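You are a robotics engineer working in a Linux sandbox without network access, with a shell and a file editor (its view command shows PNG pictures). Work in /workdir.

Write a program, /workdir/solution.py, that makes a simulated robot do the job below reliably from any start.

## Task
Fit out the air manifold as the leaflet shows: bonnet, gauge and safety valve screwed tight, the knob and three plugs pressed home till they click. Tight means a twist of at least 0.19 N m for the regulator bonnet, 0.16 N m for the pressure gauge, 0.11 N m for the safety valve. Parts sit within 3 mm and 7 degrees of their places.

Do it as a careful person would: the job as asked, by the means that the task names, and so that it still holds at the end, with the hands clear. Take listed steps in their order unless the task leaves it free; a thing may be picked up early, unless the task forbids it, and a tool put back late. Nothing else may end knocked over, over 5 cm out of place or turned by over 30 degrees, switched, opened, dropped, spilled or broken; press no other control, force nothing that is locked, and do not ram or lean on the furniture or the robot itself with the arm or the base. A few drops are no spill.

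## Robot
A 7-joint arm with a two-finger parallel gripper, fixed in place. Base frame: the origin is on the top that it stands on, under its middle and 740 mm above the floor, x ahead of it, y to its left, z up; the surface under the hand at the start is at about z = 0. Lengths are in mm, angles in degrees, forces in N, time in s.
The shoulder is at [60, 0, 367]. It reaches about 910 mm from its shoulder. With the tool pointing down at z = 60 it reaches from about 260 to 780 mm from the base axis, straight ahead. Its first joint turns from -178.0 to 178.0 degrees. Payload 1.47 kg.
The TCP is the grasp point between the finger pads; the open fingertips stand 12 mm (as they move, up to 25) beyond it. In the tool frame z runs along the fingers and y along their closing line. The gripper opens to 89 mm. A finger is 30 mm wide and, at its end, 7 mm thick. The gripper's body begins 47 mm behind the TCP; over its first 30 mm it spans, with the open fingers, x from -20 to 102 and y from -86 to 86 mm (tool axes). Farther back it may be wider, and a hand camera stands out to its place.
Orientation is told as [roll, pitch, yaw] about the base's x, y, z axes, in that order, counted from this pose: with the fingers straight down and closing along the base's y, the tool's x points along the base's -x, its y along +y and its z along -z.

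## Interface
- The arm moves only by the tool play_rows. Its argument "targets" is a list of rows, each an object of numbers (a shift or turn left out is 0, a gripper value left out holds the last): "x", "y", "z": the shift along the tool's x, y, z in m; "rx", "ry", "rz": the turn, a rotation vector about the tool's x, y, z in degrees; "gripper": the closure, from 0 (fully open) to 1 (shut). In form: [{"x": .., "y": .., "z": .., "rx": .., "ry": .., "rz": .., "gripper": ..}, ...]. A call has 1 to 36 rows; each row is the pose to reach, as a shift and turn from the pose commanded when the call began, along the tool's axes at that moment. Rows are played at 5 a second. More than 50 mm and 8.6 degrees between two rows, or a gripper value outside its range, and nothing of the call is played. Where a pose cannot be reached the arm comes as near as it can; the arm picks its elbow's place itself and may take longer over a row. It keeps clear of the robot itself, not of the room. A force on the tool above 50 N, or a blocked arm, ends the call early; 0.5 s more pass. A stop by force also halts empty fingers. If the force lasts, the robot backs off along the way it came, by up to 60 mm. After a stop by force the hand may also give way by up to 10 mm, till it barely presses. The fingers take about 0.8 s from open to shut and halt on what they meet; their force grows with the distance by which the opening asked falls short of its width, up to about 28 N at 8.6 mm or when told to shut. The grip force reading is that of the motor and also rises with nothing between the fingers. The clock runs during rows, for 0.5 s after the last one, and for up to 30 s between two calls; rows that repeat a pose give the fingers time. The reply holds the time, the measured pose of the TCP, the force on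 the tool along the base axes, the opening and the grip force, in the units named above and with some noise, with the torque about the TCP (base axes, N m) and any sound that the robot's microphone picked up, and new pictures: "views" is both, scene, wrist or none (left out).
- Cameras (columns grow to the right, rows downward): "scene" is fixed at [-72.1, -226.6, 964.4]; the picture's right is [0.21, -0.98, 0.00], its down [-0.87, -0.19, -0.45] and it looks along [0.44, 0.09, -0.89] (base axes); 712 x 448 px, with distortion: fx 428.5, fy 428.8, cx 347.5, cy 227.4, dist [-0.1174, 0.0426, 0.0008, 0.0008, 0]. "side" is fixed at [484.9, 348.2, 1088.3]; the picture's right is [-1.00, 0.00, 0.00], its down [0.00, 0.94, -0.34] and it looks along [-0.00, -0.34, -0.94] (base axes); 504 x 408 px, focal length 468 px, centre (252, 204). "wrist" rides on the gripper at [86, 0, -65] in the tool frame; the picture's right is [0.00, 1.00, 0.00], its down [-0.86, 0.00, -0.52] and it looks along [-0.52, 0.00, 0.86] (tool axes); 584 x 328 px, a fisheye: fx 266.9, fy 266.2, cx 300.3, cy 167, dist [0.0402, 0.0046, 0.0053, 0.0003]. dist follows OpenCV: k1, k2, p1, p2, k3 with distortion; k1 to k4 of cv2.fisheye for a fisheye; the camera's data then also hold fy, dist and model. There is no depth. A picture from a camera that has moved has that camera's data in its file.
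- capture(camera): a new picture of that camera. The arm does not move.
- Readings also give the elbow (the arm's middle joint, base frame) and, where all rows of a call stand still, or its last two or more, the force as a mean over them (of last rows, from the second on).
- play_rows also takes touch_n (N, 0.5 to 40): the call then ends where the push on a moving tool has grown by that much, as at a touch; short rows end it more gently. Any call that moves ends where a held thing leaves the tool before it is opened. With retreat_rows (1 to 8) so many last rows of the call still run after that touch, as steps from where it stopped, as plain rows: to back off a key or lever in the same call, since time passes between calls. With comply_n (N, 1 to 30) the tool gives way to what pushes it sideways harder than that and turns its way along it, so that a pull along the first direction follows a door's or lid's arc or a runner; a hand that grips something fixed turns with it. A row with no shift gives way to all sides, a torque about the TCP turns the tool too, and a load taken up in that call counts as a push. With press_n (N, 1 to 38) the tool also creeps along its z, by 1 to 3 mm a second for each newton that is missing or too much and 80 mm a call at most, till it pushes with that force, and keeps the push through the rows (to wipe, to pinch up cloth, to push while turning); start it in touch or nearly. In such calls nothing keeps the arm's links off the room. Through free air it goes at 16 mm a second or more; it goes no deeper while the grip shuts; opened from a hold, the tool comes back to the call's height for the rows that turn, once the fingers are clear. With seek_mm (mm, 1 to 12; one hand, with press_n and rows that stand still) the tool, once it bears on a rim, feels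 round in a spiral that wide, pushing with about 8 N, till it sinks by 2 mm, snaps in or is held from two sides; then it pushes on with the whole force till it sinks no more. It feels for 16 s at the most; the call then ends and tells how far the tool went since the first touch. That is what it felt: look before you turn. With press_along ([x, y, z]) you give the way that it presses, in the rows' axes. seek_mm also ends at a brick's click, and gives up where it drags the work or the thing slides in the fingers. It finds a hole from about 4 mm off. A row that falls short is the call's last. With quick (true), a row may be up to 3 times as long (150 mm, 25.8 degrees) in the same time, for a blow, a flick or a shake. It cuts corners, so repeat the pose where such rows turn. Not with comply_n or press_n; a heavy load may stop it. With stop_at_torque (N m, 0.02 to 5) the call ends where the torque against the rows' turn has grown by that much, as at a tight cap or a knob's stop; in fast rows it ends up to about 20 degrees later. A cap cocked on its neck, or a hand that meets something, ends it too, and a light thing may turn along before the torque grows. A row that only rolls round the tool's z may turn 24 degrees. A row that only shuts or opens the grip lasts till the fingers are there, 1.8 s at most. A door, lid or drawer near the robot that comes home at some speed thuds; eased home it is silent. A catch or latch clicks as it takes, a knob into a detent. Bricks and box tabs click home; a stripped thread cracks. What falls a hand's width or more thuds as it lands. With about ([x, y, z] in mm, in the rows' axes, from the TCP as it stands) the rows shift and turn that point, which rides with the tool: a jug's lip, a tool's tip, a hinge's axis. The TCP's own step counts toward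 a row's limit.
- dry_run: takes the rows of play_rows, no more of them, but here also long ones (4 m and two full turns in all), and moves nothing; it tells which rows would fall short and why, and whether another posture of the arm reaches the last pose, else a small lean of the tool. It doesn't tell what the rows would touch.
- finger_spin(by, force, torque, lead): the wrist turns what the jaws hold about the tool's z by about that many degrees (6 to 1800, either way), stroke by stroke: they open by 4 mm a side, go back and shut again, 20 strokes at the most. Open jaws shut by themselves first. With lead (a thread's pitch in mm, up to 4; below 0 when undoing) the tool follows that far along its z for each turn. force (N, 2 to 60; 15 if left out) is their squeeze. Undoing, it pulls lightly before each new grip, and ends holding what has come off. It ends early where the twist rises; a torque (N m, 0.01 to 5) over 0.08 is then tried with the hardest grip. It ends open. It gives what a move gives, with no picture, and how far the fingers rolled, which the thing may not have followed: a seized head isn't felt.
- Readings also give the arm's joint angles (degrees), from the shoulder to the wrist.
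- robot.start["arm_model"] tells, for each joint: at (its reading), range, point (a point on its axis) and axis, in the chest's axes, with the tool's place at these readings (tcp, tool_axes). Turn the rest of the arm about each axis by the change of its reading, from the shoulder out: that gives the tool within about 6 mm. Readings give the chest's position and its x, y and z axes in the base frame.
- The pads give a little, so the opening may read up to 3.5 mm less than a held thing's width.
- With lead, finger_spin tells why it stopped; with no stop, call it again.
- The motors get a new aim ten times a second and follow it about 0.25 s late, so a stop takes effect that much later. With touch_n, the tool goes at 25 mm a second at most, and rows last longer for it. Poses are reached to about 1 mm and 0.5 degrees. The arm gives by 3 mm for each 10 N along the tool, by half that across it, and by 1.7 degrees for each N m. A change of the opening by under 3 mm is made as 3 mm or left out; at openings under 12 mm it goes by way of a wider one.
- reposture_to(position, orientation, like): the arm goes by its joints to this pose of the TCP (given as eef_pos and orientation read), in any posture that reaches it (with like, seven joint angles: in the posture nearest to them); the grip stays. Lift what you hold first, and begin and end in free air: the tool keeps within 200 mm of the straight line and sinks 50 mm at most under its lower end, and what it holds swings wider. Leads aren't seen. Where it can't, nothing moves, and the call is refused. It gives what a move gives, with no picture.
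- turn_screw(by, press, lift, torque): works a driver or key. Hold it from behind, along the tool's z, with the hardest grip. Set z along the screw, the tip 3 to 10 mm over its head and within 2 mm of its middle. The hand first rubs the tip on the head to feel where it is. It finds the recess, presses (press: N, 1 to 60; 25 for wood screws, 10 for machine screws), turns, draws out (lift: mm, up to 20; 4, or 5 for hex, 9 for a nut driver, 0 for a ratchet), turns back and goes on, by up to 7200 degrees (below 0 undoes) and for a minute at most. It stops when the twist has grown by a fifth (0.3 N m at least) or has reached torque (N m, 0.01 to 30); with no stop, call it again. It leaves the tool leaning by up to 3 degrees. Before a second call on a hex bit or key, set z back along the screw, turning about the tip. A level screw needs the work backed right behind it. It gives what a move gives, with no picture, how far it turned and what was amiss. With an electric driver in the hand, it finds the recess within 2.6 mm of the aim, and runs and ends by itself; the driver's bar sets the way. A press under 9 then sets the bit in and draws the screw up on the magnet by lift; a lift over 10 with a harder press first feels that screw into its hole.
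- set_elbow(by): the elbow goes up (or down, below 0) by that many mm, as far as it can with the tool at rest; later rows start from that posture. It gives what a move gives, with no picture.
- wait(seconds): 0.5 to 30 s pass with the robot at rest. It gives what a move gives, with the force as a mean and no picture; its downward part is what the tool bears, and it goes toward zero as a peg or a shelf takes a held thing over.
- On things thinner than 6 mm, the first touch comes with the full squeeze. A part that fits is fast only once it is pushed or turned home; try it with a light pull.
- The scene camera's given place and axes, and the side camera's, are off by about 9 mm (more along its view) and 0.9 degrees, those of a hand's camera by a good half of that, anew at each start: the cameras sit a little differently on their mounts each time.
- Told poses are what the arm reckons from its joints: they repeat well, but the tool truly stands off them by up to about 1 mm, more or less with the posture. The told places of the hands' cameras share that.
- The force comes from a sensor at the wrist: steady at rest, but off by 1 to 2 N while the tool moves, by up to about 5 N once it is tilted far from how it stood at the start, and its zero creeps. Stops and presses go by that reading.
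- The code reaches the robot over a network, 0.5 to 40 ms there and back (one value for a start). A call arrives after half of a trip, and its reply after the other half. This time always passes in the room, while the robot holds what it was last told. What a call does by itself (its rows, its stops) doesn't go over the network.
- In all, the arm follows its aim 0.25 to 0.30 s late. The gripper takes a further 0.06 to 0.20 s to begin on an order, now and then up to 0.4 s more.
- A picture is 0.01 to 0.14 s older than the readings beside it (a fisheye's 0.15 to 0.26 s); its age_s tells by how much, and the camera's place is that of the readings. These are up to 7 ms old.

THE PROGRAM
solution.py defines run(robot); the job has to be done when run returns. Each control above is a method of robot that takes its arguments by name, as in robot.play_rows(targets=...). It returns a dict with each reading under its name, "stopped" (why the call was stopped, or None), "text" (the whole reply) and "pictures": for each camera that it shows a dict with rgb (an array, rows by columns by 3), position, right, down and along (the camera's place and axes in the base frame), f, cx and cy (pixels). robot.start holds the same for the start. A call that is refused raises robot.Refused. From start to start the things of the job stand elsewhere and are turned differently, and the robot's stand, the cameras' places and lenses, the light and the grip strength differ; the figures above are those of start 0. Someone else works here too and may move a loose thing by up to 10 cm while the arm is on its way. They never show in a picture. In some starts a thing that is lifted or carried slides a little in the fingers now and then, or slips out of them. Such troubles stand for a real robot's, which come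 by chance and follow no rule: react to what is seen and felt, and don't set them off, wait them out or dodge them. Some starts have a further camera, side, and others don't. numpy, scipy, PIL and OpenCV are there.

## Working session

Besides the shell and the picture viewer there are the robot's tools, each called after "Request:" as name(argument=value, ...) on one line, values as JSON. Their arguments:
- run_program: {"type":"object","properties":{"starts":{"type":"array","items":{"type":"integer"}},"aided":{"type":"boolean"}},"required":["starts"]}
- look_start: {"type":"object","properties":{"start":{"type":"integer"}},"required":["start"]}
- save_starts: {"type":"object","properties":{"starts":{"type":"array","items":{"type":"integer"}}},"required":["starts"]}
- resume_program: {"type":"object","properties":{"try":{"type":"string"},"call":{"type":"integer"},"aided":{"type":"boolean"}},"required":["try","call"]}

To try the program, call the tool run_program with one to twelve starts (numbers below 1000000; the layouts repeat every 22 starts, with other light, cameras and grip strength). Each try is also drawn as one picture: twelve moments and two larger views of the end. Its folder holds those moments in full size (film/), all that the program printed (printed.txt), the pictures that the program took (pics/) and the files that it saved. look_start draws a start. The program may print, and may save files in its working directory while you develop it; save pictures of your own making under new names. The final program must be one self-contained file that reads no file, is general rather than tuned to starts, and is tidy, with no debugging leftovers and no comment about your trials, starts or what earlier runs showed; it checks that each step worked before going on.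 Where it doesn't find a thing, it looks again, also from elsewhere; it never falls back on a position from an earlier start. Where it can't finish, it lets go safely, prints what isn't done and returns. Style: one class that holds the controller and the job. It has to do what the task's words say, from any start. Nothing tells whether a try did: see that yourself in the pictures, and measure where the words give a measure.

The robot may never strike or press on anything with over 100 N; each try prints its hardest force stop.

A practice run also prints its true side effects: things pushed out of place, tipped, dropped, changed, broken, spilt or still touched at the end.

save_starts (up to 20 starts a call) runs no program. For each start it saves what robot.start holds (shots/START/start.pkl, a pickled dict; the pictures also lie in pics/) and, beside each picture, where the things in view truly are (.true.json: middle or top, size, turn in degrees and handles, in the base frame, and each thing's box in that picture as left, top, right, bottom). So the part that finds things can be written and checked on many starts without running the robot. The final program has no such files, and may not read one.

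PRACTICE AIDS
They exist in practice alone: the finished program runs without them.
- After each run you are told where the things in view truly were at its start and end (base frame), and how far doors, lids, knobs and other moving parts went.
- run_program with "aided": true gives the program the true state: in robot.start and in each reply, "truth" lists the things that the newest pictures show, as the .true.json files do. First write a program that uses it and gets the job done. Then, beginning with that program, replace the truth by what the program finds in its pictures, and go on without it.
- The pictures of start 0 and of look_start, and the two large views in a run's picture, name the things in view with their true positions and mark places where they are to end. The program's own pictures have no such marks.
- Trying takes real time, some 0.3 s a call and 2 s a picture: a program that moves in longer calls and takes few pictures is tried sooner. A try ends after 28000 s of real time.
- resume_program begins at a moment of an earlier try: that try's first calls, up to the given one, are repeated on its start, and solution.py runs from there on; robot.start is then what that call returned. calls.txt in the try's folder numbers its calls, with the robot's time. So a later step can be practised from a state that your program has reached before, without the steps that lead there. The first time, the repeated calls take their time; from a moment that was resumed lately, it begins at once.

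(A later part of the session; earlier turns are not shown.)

```bash
cd /workdir && ls -la . src dev && wc -l src/*.py && cat src/a_geometry.py
```

```text
.:
total 68
drwxr-xr-x  8 agent agent  4096 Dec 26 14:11 .
drwxr-xr-x 22 root  root   4096 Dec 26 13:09 ..
drwxr-xr-x  2 agent agent  4096 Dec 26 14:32 dev
drwxr-xr-x  2 agent agent  4096 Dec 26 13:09 pics
drwxr-xr-x 38 agent agent  4096 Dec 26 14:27 runs
drwxr-xr-x 30 agent agent  4096 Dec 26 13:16 shots
-rw-r--r--  1 agent agent 35266 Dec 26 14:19 solution.py
drwxr-xr-x  2 agent agent  4096 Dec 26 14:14 src
drwxr-xr-x  3 agent agent  4096 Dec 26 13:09 start0

dev:
total 68
drwxr-xr-x 2 agent agent 4096 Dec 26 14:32 .
drwxr-xr-x 8 agent agent 4096 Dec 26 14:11 ..
-rw-r--r-- 1 agent agent 5982 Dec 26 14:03 base.py
-rw-r--r-- 1 agent agent 2530 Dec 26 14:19 collect.py
-rw-r--r-- 1 agent agent 1597 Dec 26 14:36 data.py
-rw-r--r-- 1 agent agent 1074 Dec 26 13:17 e1.py
-rw-r--r-- 1 agent agent 1290 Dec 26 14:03 e10.py
-rw-r--r-- 1 agent agent 1136 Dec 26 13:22 e2.py
-rw-r--r-- 1 agent agent 1371 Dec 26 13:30 e3.py
-rw-r--r-- 1 agent agent 1429 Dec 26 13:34 e4.py
-rw-r--r-- 1 agent agent  779 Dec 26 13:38 e5.py
-rw-r--r-- 1 agent agent 1980 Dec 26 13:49 e6.py
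-rw-r--r-- 1 agent agent 1081 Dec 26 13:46 e7.py
-rw-r--r-- 1 agent agent  945 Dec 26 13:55 e8.py
-rw-r--r-- 1 agent agent 1942 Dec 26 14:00 e9.py
-rw-r--r-- 1 agent agent 4004 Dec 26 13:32 vis.py

src:
total 56
drwxr-xr-x 2 agent agent  4096 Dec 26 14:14 .
drwxr-xr-x 8 agent agent  4096 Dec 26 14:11 ..
-rw-r--r-- 1 agent agent  9185 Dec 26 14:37 a_geometry.py
-rw-r--r-- 1 agent agent  3729 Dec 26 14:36 b_kit.py
-rw-r--r-- 1 agent agent 16022 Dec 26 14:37 c_vision.py
-rw-r--r-- 1 agent agent 15762 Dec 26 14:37 d_motion.py
  198 src/a_geometry.py
   81 src/b_kit.py
  298 src/c_vision.py
  291 src/d_motion.py
  868 total
"""Fit out the air manifold as its leaflet shows.

The hand camera is calibrated on the manifold itself. Each part is found by fitting its shape to
the pictures, taken with a grip that is checked against a model of the bench, stood upright where
it lies, and then felt into its place. Lengths are in mm, angles in degrees, in the base frame.
"""
import functools
import itertools
from types import SimpleNamespace as Record

import cv2
import numpy as np
from scipy.ndimage import map_coordinates
from scipy.optimize import least_squares, minimize
from scipy.spatial.transform import Rotation

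# ---------------------------------------------------------------------------------- geometry

EX, EY, UP = np.eye(3)
POINTING_DOWN = np.diag([-1.0, 1.0, -1.0])
RING = np.array([[np.cos(angle), np.sin(angle)] for angle in np.arange(20) * np.pi / 10])


def unit(vector):
    return np.asarray(vector, float) / np.linalg.norm(vector)


def heading(angle):
    return np.array([np.cos(np.radians(angle)), np.sin(np.radians(angle)), 0.0])


def bearing(vector):
    return np.degrees(np.arctan2(vector[1], vector[0]))


def turn(axis, angle):
    return cv2.Rodrigues(unit(axis) * np.radians(angle))[0]


def turn_vector(rotation):
    return Rotation.from_matrix(rotation).as_rotvec(degrees=True)


def frame_along(axis):
    """Any set of axes whose third one is the given direction."""
    x, y, z = axis
    first = unit([0, z, -y] if abs(x) < 0.9 else [-z, 0, x])
    return np.column_stack([first, np.array([[0, -z, y], [z, 0, -x], [-y, x, 0]]) @ first, axis])


def tool_axes(yaw, pitch=0.0, roll=0.0):
    """The tool pointing down with its camera towards yaw, rolled about that way, then pitched."""
    return turn(UP, yaw + 180) @ POINTING_DOWN @ turn(EX, roll) @ turn(EY, pitch)


def box(centre, size, axes=np.eye(3)):
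    return np.r_[centre, np.divide(size, 2), 0, np.ravel(axes)]


def rod(start, end, radius):
    length = np.linalg.norm(np.subtract(end, start))
    axes = frame_along(unit(np.subtract(end, start)))
    return np.r_[np.add(start, end) / 2, radius, radius, length / 2, 1, axes.ravel()]


def distances(points, solids):
    """Signed distance from each solid (rows) to each point (columns)."""
    solids = np.asarray(solids)
    local = np.abs((points[None] - solids[:, None, :3]) @ solids[:, 7:].reshape(-1, 3, 3))
    is_rod = solids[:, 6] > 0
    local[is_rod, :, 0] = np.hypot(local[is_rod, :, 0], local[is_rod, :, 1])
    local[is_rod, :, 1] = -1e3
    beyond = local - solids[:, None, 3:6]
    return np.linalg.norm(np.maximum(beyond, 0), axis=2) + np.minimum(beyond.max(2), 0)


def clearance(points, solids, enough=30.0):
    """Each point's distance to the nearest solid, counted up to enough."""
    solids = np.asarray(solids)
    middle = points.mean(0)
    spread = np.linalg.norm(points - middle, axis=1).max()
    near = solids[distances(middle[None], solids)[:, 0] < spread + enough]
    return distances(points, near).min(0, initial=enough) if len(near) else np.full(len(points), enough)


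def skin(low, high, step):
    """Points on the faces of a box."""
    lines = [np.linspace(a, b, int(np.ceil(abs(b - a) / step)) + 1) for a, b in zip(low, high)]
    grid = np.stack(np.meshgrid(*lines), -1).reshape(-1, 3)
    return grid[((grid == low) | (grid == high)).any(1)]


def outlines(solid, longest=70):
    """The solid cut into short pieces, each given by points whose convex hull it is."""
    counts = np.ceil(2 * solid[3:6] / longest).astype(int)
    section = RING if solid[6] else np.array([[-1, -1], [-1, 1], [1, 1], [1, -1]])
    if solid[6]:
        counts[:2] = 1
    piece = np.vstack([np.c_[section, np.full(len(section), end)] for end in (-1, 1)])
    cells = 2 * np.indices(counts).reshape(3, -1).T + 1 - counts
    return solid[:3] + (cells[:, None] + piece) * solid[3:6] / counts @ solid[7:].reshape(3, 3).T


# ---------------------------------------------------------------------------------- the robot

SHOULDER = np.array([60.0, 0.0, 367.0])
UPPER_ARM, FOREARM = np.array([52.5, 0, 293]), np.array([-77.5, 0, 342.5])
WRIST_OFFSET, HAND_LENGTH = np.array([-76.0, 0, 97]), 149.9
FLANGE_TO_TOOL = np.diag([-1.0, -1.0, 1.0])
JOINT_LOW = np.array([-172, -112, -172, 2, -170, -90, -173])
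JOINT_HIGH = np.array([172, 114, 172, 177, 170, 130, 173])
FULL_OPENING = 89.0
STAND = [box([-3, 40.5, 85], [274, 345, 30]), rod([0, 0, 0], [0, 0, 70], 122),
         rod([-105, 168, 100], [-105, 168, 1100], 30)]
COLUMN = rod([60, 0, 100], [60, 0, 430], 68)


def forward(joints):
    """The tool's position and axes, and the arm's line from the shoulder to the hand."""
    axes, line = np.eye(3), [SHOULDER]
    for index, angle in enumerate(np.radians(joints)):
        c, s = np.cos(angle), np.sin(angle)
        axes = axes @ ([[c, 0, s], [0, 1, 0], [-s, 0, c]] if index % 2 else [[c, -s, 0], [s, c, 0], [0, 0, 1]])
        if index == 2:
            line += [SHOULDER + axes[:, 2] * UPPER_ARM[2], SHOULDER + axes @ UPPER_ARM]
        elif index == 3:
            line += [line[-1] + axes @ (FOREARM * [1, 0, 0.25]), line[-1] + axes @ FOREARM]
        elif index == 5:
            line += [line[-1] + axes @ (WRIST_OFFSET * EX), line[-1] + axes @ WRIST_OFFSET]
    return line[-1] + axes[:, 2] * HAND_LENGTH, axes @ FLANGE_TO_TOOL, np.array(line)


def postures(position, axes):
    """All elbow-up joint angles with the third joint at zero that give this pose of the tool."""
    flange = axes @ FLANGE_TO_TOOL
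    upper, fore = np.linalg.norm(UPPER_ARM), np.linalg.norm(FOREARM)
    upper_bend, fore_bend = np.arctan2(*UPPER_ARM[::2]), np.arctan2(*FOREARM[::2])

    def solve(last):
        c, s = np.cos(last)[:, None], np.sin(last)[:, None]
        x, y, z = c * flange[:, 0] - s * flange[:, 1], s * flange[:, 0] + c * flange[:, 1], flange[:, 2]
        wrist = position - z * (HAND_LENGTH + WRIST_OFFSET[2]) - x * WRIST_OFFSET[0] - SHOULDER
        first, out = np.arctan2(wrist[:, 1], wrist[:, 0]), np.hypot(wrist[:, 0], wrist[:, 1])
        cosine = (out ** 2 + wrist[:, 2] ** 2 - upper ** 2 - fore ** 2) / (2 * upper * fore)
        bend = np.arccos(np.where(np.abs(cosine) < 1, cosine, np.nan))
        lean = np.arctan2(out, wrist[:, 2]) - np.arctan2(fore * np.sin(bend), upper + fore * np.cos(bend))
        slope = lean + bend - fore_bend
        side = np.c_[-np.sin(first), np.cos(first), 0 * first]
        along = np.c_[np.cos(first) * np.sin(slope), np.sin(first) * np.sin(slope), np.cos(slope)]
        fifth = np.arctan2(-(y * np.cross(side, along)).sum(1), (y * side).sum(1))
        sixth = np.arctan2(-(x * along).sum(1), along @ z)
        second = lean - upper_bend
        return np.degrees(np.c_[first, second, 0 * first, slope - second, fifth, sixth, last]), (y * along).sum(1)

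    trial = np.radians(np.arange(-175, 176, 2.5))
    miss = solve(trial)[1]
    at = np.flatnonzero(miss[:-1] * miss[1:] < 0)
    found, miss = solve(trial[at] + np.radians(2.5) * miss[at] / (miss[at] - miss[at + 1]))
    return list(found[(np.abs(miss) < 0.01) & (found > JOINT_LOW).all(1) & (found < JOINT_HIGH).all(1)])


def fingertip(opening):
    """How far the fingertips stand beyond the TCP."""
    return np.sqrt(55 ** 2 - (35.465 - (FULL_OPENING - opening) / 2) ** 2) - 30.04


def finger_boxes(opening):
    """Corners of the boxes that make up the finger on the tool's +y side."""
    y, z = opening / 2, fingertip(opening)
    return [([-15, y, z - 10], [15, y + 7, z]), ([-15, y, z - 42], [15, y + 8, z - 10]),
            ([-10, y + 8, z - 42], [10, y + 14, z - 10]), ([-15, y + 4, z - 54], [15, y + 18, z - 40]),
            ([-15, y + 10, z - 68], [15, y + 33, z - 52]), ([-13, 30, -95], [13, y / 1.5 + 58, z - 66])]


@functools.lru_cache(maxsize=None)
def hand_points(opening, step=5):
    """The hand's surface in the tool frame, and which of its points are on the fingers."""
    finger = np.vstack([skin(low, high, step * (1 if index < 3 else 2.5))
                        for index, (low, high) in enumerate(finger_boxes(opening))])
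    body = np.vstack([skin(low, high, 3 * step) for low, high in [
        ([-25, -52, -85], [25, 52, -47]), ([-38, -48, -160], [38, 48, -85]), ([-58, -17, -121], [-35, 17, -82]),
        ([75, -13, -101], [99, 13, -67]), ([99, -13, -98], [113, 13, -80]), ([38, -10, -128], [90, 10, -95]),
        ([-15, -68, -200], [15, -45, -155])]])
    points = np.vstack([finger, finger * [1, -1, 1], body])
    return points, (np.arange(len(points)) < 2 * len(finger)) & (points[:, 2] > fingertip(opening) - 43)


def arm_gap(joints, hand, solids):
    """The least room between the arm's links and the solids, the hand or the arm's own column."""
    line = forward(joints)[2]
    upper, fore = np.linspace(line[0], line[1], 5), np.linspace(line[3], line[4], 6)
    wrist = np.array([line[4], line[5], line[6]])
    balls = np.vstack([upper[1:], line[2], fore, wrist])
    radii = np.r_[[65] * 5, [52] * 6, [50] * 3]
    own = [COLUMN, rod(line[0], line[1], 65)]
    return min((np.minimum(clearance(balls, solids, 100), balls[:, 2]) - radii).min(),
               clearance(wrist, own, 100).min() - 50,
               clearance(hand, own + [rod(line[3], fore[-2], 45)]).min())
```

```bash
cd /workdir && cat src/b_kit.py && cat src/c_vision.py
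```

```text
# ---------------------------------------------------------------------------------- the kit

# The manifold's frame: its origin is on the bench under the regulator boss, x runs along the body.
BODY_LENGTH, BODY_WIDTH, BODY_TOP, BODY_MIDDLE = 305, 54, 34, 122
BOSS_TOP, FITTING_TOP = 46, 62
GAUGE_PORT, VALVE_PORT, FITTINGS = 70, 130, (175, 215, 255)
# Round edges of the manifold as (x, z, radius).
RIMS = np.array([(0, BOSS_TOP, 16.4), (0, BOSS_TOP, 6.8), (GAUGE_PORT, BODY_TOP, 6.8), (VALVE_PORT, BODY_TOP, 6.8)]
                + [(x, FITTING_TOP, 11.2) for x in FITTINGS])

# Each part as round sections (from, to, radius, paint) along its axis, from its foot as it is fitted.
SECTIONS = {
    "poppet": [(0, 36, 6, "yellow")],
    "piston": [(0, 16, 14, "light"), (16, 26, 6, "light")],
    "spring": [(0, 28, 10, "green")],
    "seat": [(0, 9, 6.3, "grey"), (9, 18, 12, "grey")],
    "bonnet": [(0, 31, 22, "dark"), (31, 72, 18, "dark"), (72, 84, 5.7, "yellow")],
    "knob": [(0, 20, 19.5, "red")],
    "gauge": [(0, 10, 6, "yellow"), (10, 21, 8, "yellow"), (21, 40.5, 22, "dark"), (40.5, 41, 20.5, "light")],
    "valve": [(0, 10, 6, "yellow"), (10, 26.5, 11.5, "yellow"), (26.5, 46, 8, "yellow"), (46, 52, 9.5, "red")],
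    "plug": [(0, 16, 4, "grey"), (16, 39, 9, "yellow")],
}
# How the parts can come to rest: the rise of the axis above the level.
RESTS = {"poppet": (90, 0), "piston": (90, 0), "spring": (90, 0), "seat": (90, -90, 0), "bonnet": (-5, 90),
         "knob": (90, 0), "gauge": (90, 37, 0, -90), "valve": (-4,), "plug": (0, -90)}
KINDS_OF_PAINT = {"yellow": ("poppet", "plug", "valve"), "green": ("spring",), "red": ("knob",),
                  "grey": ("seat", "piston", "gauge", "bonnet")}
BLOCK_SIZES = ((230, 50, 24), (200, 50, 18))
LEAFLET_WIDTH, LEAFLET_DEPTH, LEAFLET_HEIGHT = 420, 193, 266
# Where the kit is laid out, in the manifold's frame: x from, x to and y to either side.
KIT_AREA = (-420, 590, 320)


def length_of(kind):
    return SECTIONS[kind][-1][1]


def part_at(kind, middle, axis):
    return Record(kind=kind, middle=np.array(middle, float), axis=np.array(axis, float))


def along(part, height):
    """The point on a part's axis so far from its foot."""
    return part.middle + part.axis * (height - length_of(part.kind) / 2)


def standing(kind, foot):
    return part_at(kind, foot + UP * length_of(kind) / 2, UP)


def resting(kind, spot, yaw, rise):
    """The part at rest on the bench with its middle over a spot."""
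    axis = heading(yaw) * np.cos(np.radians(rise)) + UP * np.sin(np.radians(rise))
    low = min((end - length_of(kind) / 2) * axis[2] - radius * np.cos(np.radians(rise))
              for *ends, radius, _ in SECTIONS[kind] for end in ends)
    return part_at(kind, [spot[0], spot[1], -low], axis)


def part_solids(part):
    axes = frame_along(part.axis).ravel()
    return [np.r_[along(part, (a + b) / 2), radius, radius, (b - a) / 2, 1, axes] for a, b, radius, _ in SECTIONS[part.kind]]


def part_shapes(part):
    """The part's sections as (outline, paint)."""
    ring = RING @ frame_along(part.axis)[:, :2].T
    return [(np.vstack([along(part, a) + radius * ring, along(part, b) + radius * ring]), paint)
            for a, b, radius, paint in SECTIONS[part.kind]]


def block_solid(size, x, y, yaw):
    return box([x, y, size[2] / 2], size, turn(UP, yaw))


def leaflet_face(x, y, yaw):
    """The printed face, given the middle of its lower edge and the way in which it leans back."""
    slope = LEAFLET_DEPTH * heading(yaw) + LEAFLET_HEIGHT * UP
    axes = np.column_stack([heading(yaw - 90), unit(slope), np.cross(heading(yaw - 90), unit(slope))])
    return box([x, y, 0] + slope / 2, [LEAFLET_WIDTH, np.linalg.norm(slope), 2], axes)


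# ---------------------------------------------------------------------------------- pictures

def project(view, points):
    """Pixels of points in a view."""
    local = (points - view.origin) @ view.axes
    out, k = np.hypot(local[..., 0], local[..., 1]) + 1e-9, view.dist
    angle = np.arctan2(out, local[..., 2])
    if view.fisheye:
        radius = angle * (1 + k[0] * angle ** 2 + k[1] * angle ** 4 + k[2] * angle ** 6 + k[3] * angle ** 8)
    else:
        slope = np.tan(np.minimum(angle, 1.0))
        radius = slope * (1 + k[0] * slope ** 2 + k[1] * slope ** 4)
    return local[..., :2] * (np.minimum(radius, 9) / out)[..., None] * view.focal + view.centre


def rays(view, pixels):
    """Directions in which a view's pixels look."""
    flat, k = (pixels - view.centre) / view.focal, view.dist
    radius = np.linalg.norm(flat, axis=-1) + 1e-9
    t = radius
    for _ in range(8):
        t = radius / (1 + k[0] * t ** 2 + k[1] * t ** 4 + view.fisheye * (k[2] * t ** 6 + k[3] * t ** 8))
    angle = t if view.fisheye else np.arctan(t)
    return np.concatenate([flat * (np.sin(angle) / radius)[..., None], np.cos(angle)[..., None]], -1) @ view.axes.T


def on_level(view, pixels, height):
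    """Where a view's pixels meet the level plane at this height."""
    ways = rays(view, pixels)
    return view.origin + ways * ((height - view.origin[2]) / np.minimum(ways[..., 2:], -1e-3))


def sample(image, pixels):
    """An image's values at pixels, zero outside it."""
    return map_coordinates(image, [pixels[..., 1], pixels[..., 0]], order=1)


def shadow_of(view, solids, margin=0):
    """The pixels that the solids cover."""
    mask = np.zeros(view.rgb.shape[:2], np.uint8)
    for solid in solids:
        pieces = outlines(solid)
        offsets = pieces - view.origin
        ahead = offsets @ view.axes[:, 2] > 0.1 * np.linalg.norm(offsets, axis=-1)
        for pixels, shown in zip(np.round(project(view, pieces)).astype(np.int32), ahead):
            if shown.sum() > 2:
                cv2.fillConvexPoly(mask, cv2.convexHull(pixels[shown]), 1)
    return cv2.dilate(mask, np.ones((2 * margin + 1,) * 2, np.uint8)) > 0


def hidden_pixels(view, margin):
    """The pixels that show the robot itself, or lie outside the lens."""
    line = forward(view.joints)[2]
    solids = STAND + [COLUMN, rod(line[0], line[1], 70)]
    position, axes = view.tool
    for (low, high), side in itertools.product(finger_boxes(view.opening), ([1, 1, 1], [1, -1, 1])):
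        solids.append(box(position + axes @ (np.add(low, high) / 2 * side), np.subtract(high, low), axes))
    rows, columns = np.indices(view.rgb.shape[:2])
    outside = view.fisheye & (np.hypot(columns - view.centre[0], rows - view.centre[1]) > 1.1 * view.focal[0])
    return shadow_of(view, solids, margin) | outside


def tones(view):
    """Per pixel: log brightness, log red over green and log green over blue, against the bench's."""
    rgb = cv2.GaussianBlur(view.rgb.astype(np.float32), (0, 0), 0.6) + 3
    tone = np.log(np.stack([rgb.mean(2), rgb[..., 0] / rgb[..., 1], rgb[..., 1] / rgb[..., 2]], -1))
    rows, columns = np.indices(tone.shape[:2])[:, ::4, ::4]
    spots = on_level(view, np.stack([columns, rows], -1), 0)
    coarse = tone[::4, ::4]
    near = ~view.hidden[::4, ::4] & (np.linalg.norm(spots - [400, 0, 0], axis=-1) < 600)
    brown = near & (coarse[..., 1] > 0.04) & (coarse[..., 2] > 0.04) & (coarse[..., 1:].sum(-1) > 0.25)
    tone -= np.median(coarse[brown] if brown.sum() > 100 else coarse.reshape(-1, 3), axis=0)
    wooden = np.exp(-0.5 * (cv2.blur(tone[..., 1:], (3, 3)) ** 2).sum(-1) / 0.05 ** 2) * ~view.hidden
    for channel, blur in enumerate((14, 50, 50)):
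        tone[..., channel] -= cv2.GaussianBlur(tone[..., channel] * wooden, (0, 0), blur) \
            / (cv2.GaussianBlur(wooden, (0, 0), blur) + 0.02)
    return tone


def paints(view):
    """For each paint, how much each pixel speaks for it (up to 1) or against it (down to -1)."""
    bright, red, yellow = np.moveaxis(view.tones, -1, 0)
    warm = red + yellow
    grey = np.minimum.reduce([(-warm - 0.16) / 0.1, (warm + 0.8) / 0.1, (0.3 - np.abs(red - yellow - 0.08)) / 0.1])
    maps = {"yellow": np.minimum((yellow - 0.36) / 0.2, (0.45 - np.abs(red - 0.1)) / 0.1),
            "red": (red - 0.45) / 0.25, "green": np.minimum((-red - 0.25) / 0.15, (yellow - red - 0.4) / 0.2),
            "blue": (-warm - 0.85) / 0.25, "grey": grey,
            "light": np.minimum(grey, (bright + 0.2) / 0.2), "dark": np.minimum(grey, (0.3 - bright) / 0.3),
            "brown": np.minimum.reduce([(warm - 0.11) / 0.07, (0.55 - warm) / 0.1, (0.2 - np.abs(red - yellow)) / 0.05])}
    return {paint: values.clip(-1, 1) * ~view.hidden for paint, values in maps.items()}


def draw(view, shapes, corner, size, zoom):
    """Which of the shapes, counted from 1, each pixel of an enlarged window shows."""
    canvas = np.zeros(size, np.uint8)
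    for index in np.argsort([-np.linalg.norm(points.mean(0) - view.origin) for points, _ in shapes]):
        pixels = (project(view, shapes[index][0]) - corner + 0.5) * zoom - 0.5
        cv2.fillConvexPoly(canvas, cv2.convexHull(np.round(pixels * 16).astype(np.int32)), int(index) + 1, shift=4)
    return canvas


def scorer(views, middle, reach, zoom=3):
    """A function that tells how many square mm of these views shapes near a point explain."""
    windows = []
    for view in views:
        scale = view.focal[0] / np.linalg.norm(middle - view.origin)
        centre, half = project(view, middle), int(1.25 * reach * scale) + 3
        corner, side = np.round(centre) - half, int(2 * half * zoom)
        warp = np.c_[np.eye(2) / zoom, corner + 0.5 / zoom - 0.5]
        maps = {paint: cv2.warpAffine(values, warp, (side, side), flags=cv2.INTER_LINEAR | cv2.WARP_INVERSE_MAP)
                for paint, values in view.paints.items()}
        windows.append((view, corner, (side, side), maps, 1 / (scale * zoom) ** 2 / len(views)))

    def score(shapes, share=False):
        total = area = 0.0
        for view, corner, size, maps, weight in windows:
            canvas = draw(view, shapes, corner, size, zoom)
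            for index, (_, paint) in enumerate(shapes):
                total += weight * maps[paint][canvas == index + 1].sum()
            area += weight * np.count_nonzero(canvas)
        return total / max(area, 1e-9) if share else total

    return score


def climb(score, start, steps):
    """The nearby values with the best score, and that score."""
    simplex = np.vstack([start, start + np.diag(steps)])
    result = minimize(lambda values: -score(values), start, method="Nelder-Mead",
                      options={"initial_simplex": simplex, "xatol": 0.1, "fatol": 0.5, "maxfev": 60 * len(start)})
    return result.x, -result.fun


def fit_resting(kinds, views, spot):
    """The kind and resting pose that best explain a patch which the last view shows at spot."""
    reach = max(map(length_of, kinds)) * 0.75 + 15
    rough, fine = scorer(views[-1:], spot, reach, 1.5), scorer(views, spot, reach)
    pixel, trials = project(views[-1], spot), []
    for kind in kinds:
        for rise in RESTS[kind]:
            guesses = []
            for yaw in range(0, 360, 20) if abs(rise) < 90 else [0]:
                part = resting(kind, spot, yaw, rise)
                bulk = np.average([solid[:3] for solid in part_solids(part)], 0,
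                                  [(b - a) * radius ** 2 for a, b, radius, _ in SECTIONS[kind]])
                place = on_level(views[-1], pixel, bulk[2]) + part.middle - bulk
                guesses.append((rough(part_shapes(resting(kind, place, yaw, rise))), kind, rise, *place[:2], yaw))
            trials += sorted(guesses)[-2:]
    best = None
    for _, kind, rise, *start in sorted(trials)[-4:]:
        free = 2 if abs(rise) == 90 else 3
        values, score = climb(lambda v: fine(part_shapes(resting(kind, v, v[-1], rise))), start[:free], [2, 2, 8][:free])
        if best is None or score * (1.02 if rise == RESTS[kind][0] else 1) > best.score:
            best = resting(kind, values, values[-1], rise)
            best.score = score * (1.02 if rise == RESTS[kind][0] else 1)
            best.match = fine(part_shapes(best), True)
    return best


def fit_freely(part, views):
    """The part's pose without the assumption that it rests on the bench, if that fits clearly better."""
    score = scorer(views, part.middle, length_of(part.kind) * 0.75 + 15)
    best, to_beat = part, score(part_shapes(part)) * 1.06 + 10
    sight = unit(views[-1].origin - part.middle)
    for axis, lift in [(part.axis, 0), (part.axis, 15), (UP, 15)]:
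        frame = frame_along(axis)

        def posed(values):
            return part_at(part.kind, values[:3], unit(frame @ [values[3] / 50, values[4] / 50, 1]))

        values, total = climb(lambda v: score(part_shapes(posed(v))), np.r_[part.middle + sight * lift, 0, 0], [2, 2, 5, 10, 10])
        found = posed(values)
        if total > to_beat and (found.middle[2] - part.middle[2] > 3 or found.axis @ part.axis < 0.98):
            best, to_beat = found, total
            best.score, best.match = total, score(part_shapes(found), True)
    return best


def fit_leaflet(views, places):
    """The leaflet's (x, y, yaw) that best covers white and is bordered by the bench, and that score."""
    across, up = np.meshgrid(np.linspace(-1, 1, 41), np.linspace(-1, 1, 21))
    edge = np.linspace(-1, 1, 30)
    inside = np.c_[across.ravel(), up.ravel(), np.zeros(across.size)]
    border = np.r_[np.c_[edge, -np.ones(30)], np.c_[np.ones(30), edge], np.c_[-np.ones(30), edge]]
    outward = np.repeat([[0, -1], [1, 0], [-1, 0]], 30, 0)
    whites = [cv2.blur(view.paints["light"], (3, 3)) for view in views]

    def score(place):
        face = leaflet_face(*place)
        bands = [np.c_[border * face[3:5] + outward * offset, np.zeros(90)] for offset in (-25, -12, -4, 4, 12, 25)]
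        points = face[:3] + np.vstack([inside * face[3:6]] + bands) @ face[7:].reshape(3, 3).T
        white = np.mean([sample(image, project(view, points)) for view, image in zip(views, whites)], 0)
        steps = white[len(inside):].reshape(2, 3, 3, 30).mean((1, 3))
        return 1000 * (white[:len(inside)].mean() + 2 * (steps[0] - steps[1]).sum())

    return max((climb(score, np.array(place), [15, 15, 4]) for place in sorted(places, key=score)[-3:]),
               key=lambda result: result[1])


def fit_blocks(views, middle):
    """The wooden blocks that these views show round a point."""
    grid, blocks = level_grid(middle, 510, 5.0, 16), []
    pixels = [project(view, grid) for view in views]
    weights = [sample((~view.hidden).astype(np.float32), at) / np.linalg.norm(grid - view.origin, axis=-1) ** 4
               for view, at in zip(views, pixels)]
    evidence = sum(weight * sample(view.paints["brown"], at) for view, at, weight in zip(views, pixels, weights)) \
        / (sum(weights) + 1e-12)
    for _ in BLOCK_SIZES:
        match, place, yaw = find_slab(evidence, grid, *np.mean(BLOCK_SIZES, 0)[:2])
        if match < 0.25:
            break
        score = scorer(sorted(views, key=lambda view: np.linalg.norm(view.origin - place))[:5], place, 150, 1.5)
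        fits = [(*climb(lambda v: score([(piece, "brown") for piece in outlines(block_solid(size, *v))]),
                        np.r_[place[:2], yaw], [4, 4, 2]), size) for size in BLOCK_SIZES]
        values, _, size = max(fits, key=lambda fit: fit[1])
        blocks.append(block_solid(size, *values))
        evidence[distances(grid.reshape(-1, 3), blocks[-1:]).reshape(evidence.shape) < 8] = -1
    return blocks


def patches(view, paint, smallest):
    """Where on the bench the view shows patches of a paint of at least so many square mm."""
    mask = cv2.morphologyEx((view.paints[paint] > 0).astype(np.uint8), cv2.MORPH_OPEN, np.ones((3, 3), np.uint8))
    if paint == "green":
        mask = cv2.morphologyEx((view.paints[paint] > 0).astype(np.uint8), cv2.MORPH_CLOSE, np.ones((5, 5), np.uint8))
    _, _, stats, centres = cv2.connectedComponentsWithStats(mask)
    spots = on_level(view, centres[1:], 15)
    areas = stats[1:, cv2.CC_STAT_AREA] * (np.linalg.norm(spots - view.origin, axis=1) / view.focal[0]) ** 2
    return list(spots[(areas > smallest) & (areas < 9000)])


def level_grid(middle, reach, step, height):
    line = np.arange(-reach, reach + step / 2, step)
    x, y = np.meshgrid(middle[0] + line, middle[1] + line)
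    return np.stack([x, y, np.full_like(x, height)], -1)


def find_slab(evidence, grid, length, width):
    """The rectangle with most evidence inside and least around it: (score up to 1, middle, yaw)."""
    step = grid[0, 1, 0] - grid[0, 0, 0]
    offsets = level_grid([0, 0], step * np.ceil((length / 2 + 25) / step), step, 0)
    best = (-np.inf, None, None)
    for yaw in np.arange(0, 180, 2.0):
        beyond = np.maximum(np.abs(offsets @ heading(yaw)) - length / 2, np.abs(offsets @ heading(yaw + 90)) - width / 2)
        inside = np.clip(0.5 - beyond / step, 0, 1)
        around = np.clip(0.5 - (beyond - 20) / step, 0, 1) - inside
        kernel = (inside / inside.sum() - around / around.sum()) / 2
        scores = cv2.filter2D(evidence.astype(np.float32), -1, kernel.astype(np.float32), borderType=cv2.BORDER_CONSTANT)
        at = np.unravel_index(scores.argmax(), scores.shape)
        if scores[at] > best[0]:
            best = (float(scores[at]), grid[at] * [1, 1, 0], yaw)
    return best


def rim_points(origin, yaw, count=36):
    """Points round each of the manifold's rims."""
    ring = np.array([heading(angle) for angle in np.arange(0, 360, 360 / count)])
    return origin + (RIMS[:, :1] * heading(yaw) + RIMS[:, 1:2] * UP)[:, None] + RIMS[:, 2, None, None] * ring


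def rim_normals(pixels):
    along = np.roll(pixels, -1, 1) - np.roll(pixels, 1, 1)
    return along[..., ::-1] * [1, -1] / np.linalg.norm(along, axis=-1, keepdims=True)


def match_rims(view, pixels, reach):
    """The shifted and scaled copy of the rims' pixels that lies best on edges of the picture."""
    image = cv2.GaussianBlur(np.log(view.rgb.astype(np.float32) + 20), (0, 0), 1.2)
    slopes = np.stack([cv2.Sobel(image, -1, 1, 0), cv2.Sobel(image, -1, 0, 1)], -1) * ~view.hidden[..., None, None]
    angles = np.arange(8) * np.pi / 8
    edges = np.minimum(np.linalg.norm(slopes @ np.array([np.cos(angles), np.sin(angles)]), axis=2), 1.5)
    edges = np.pad(edges - np.roll(edges, 4, -1), ((1, 1), (1, 1), (0, 0)))
    normals = rim_normals(pixels).reshape(-1, 2)
    facing = np.round(np.arctan2(normals[:, 1], normals[:, 0]) * 8 / np.pi).astype(int) % 8
    shifts = level_grid([0, 0], reach, 1.0, 0)[..., :2].reshape(-1, 1, 2)
    best = (-np.inf, None)
    for scale in np.arange(0.92, 1.081, 0.01):
        trial = view.centre + (pixels.reshape(-1, 2) - view.centre) * scale + shifts
        at = np.clip(np.round(trial).astype(int) + 1, 0, np.array(edges.shape[1::-1]) - 1)
        scores = edges[at[..., 1], at[..., 0], facing].mean(1)
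        if scores.max() > best[0]:
            best = (scores.max(), trial[scores.argmax()].reshape(pixels.shape))
    return best[1]


def snap_rims(view, pixels, reach):
    """The nearest strong edges across the rims: (their pixels, the normals, which ones were seen)."""
    image = cv2.GaussianBlur(view.rgb.astype(np.float32), (0, 0), 0.6)
    normals, steps = rim_normals(pixels), np.arange(-reach - 0.5, reach + 0.51, 0.125)
    across = pixels[..., None, :] + normals[..., None, :] * steps[:, None]
    colours = np.stack([sample(image[..., channel], across) for channel in range(3)], -1)
    jumps = np.linalg.norm(colours[..., 8:, :] - colours[..., :-8, :], axis=-1) * np.exp(-0.3 * (steps[4:-4] / reach) ** 2)
    at = jumps.argmax(-1)
    in_view = (sample((~view.hidden).astype(np.float32), pixels) > 0.99).all(1, keepdims=True)
    seen = in_view & (jumps.max(-1) > 8) & (at > 0) & (at < jumps.shape[-1] - 1)
    return pixels + normals * steps[4:-4][at][..., None], normals, seen
```

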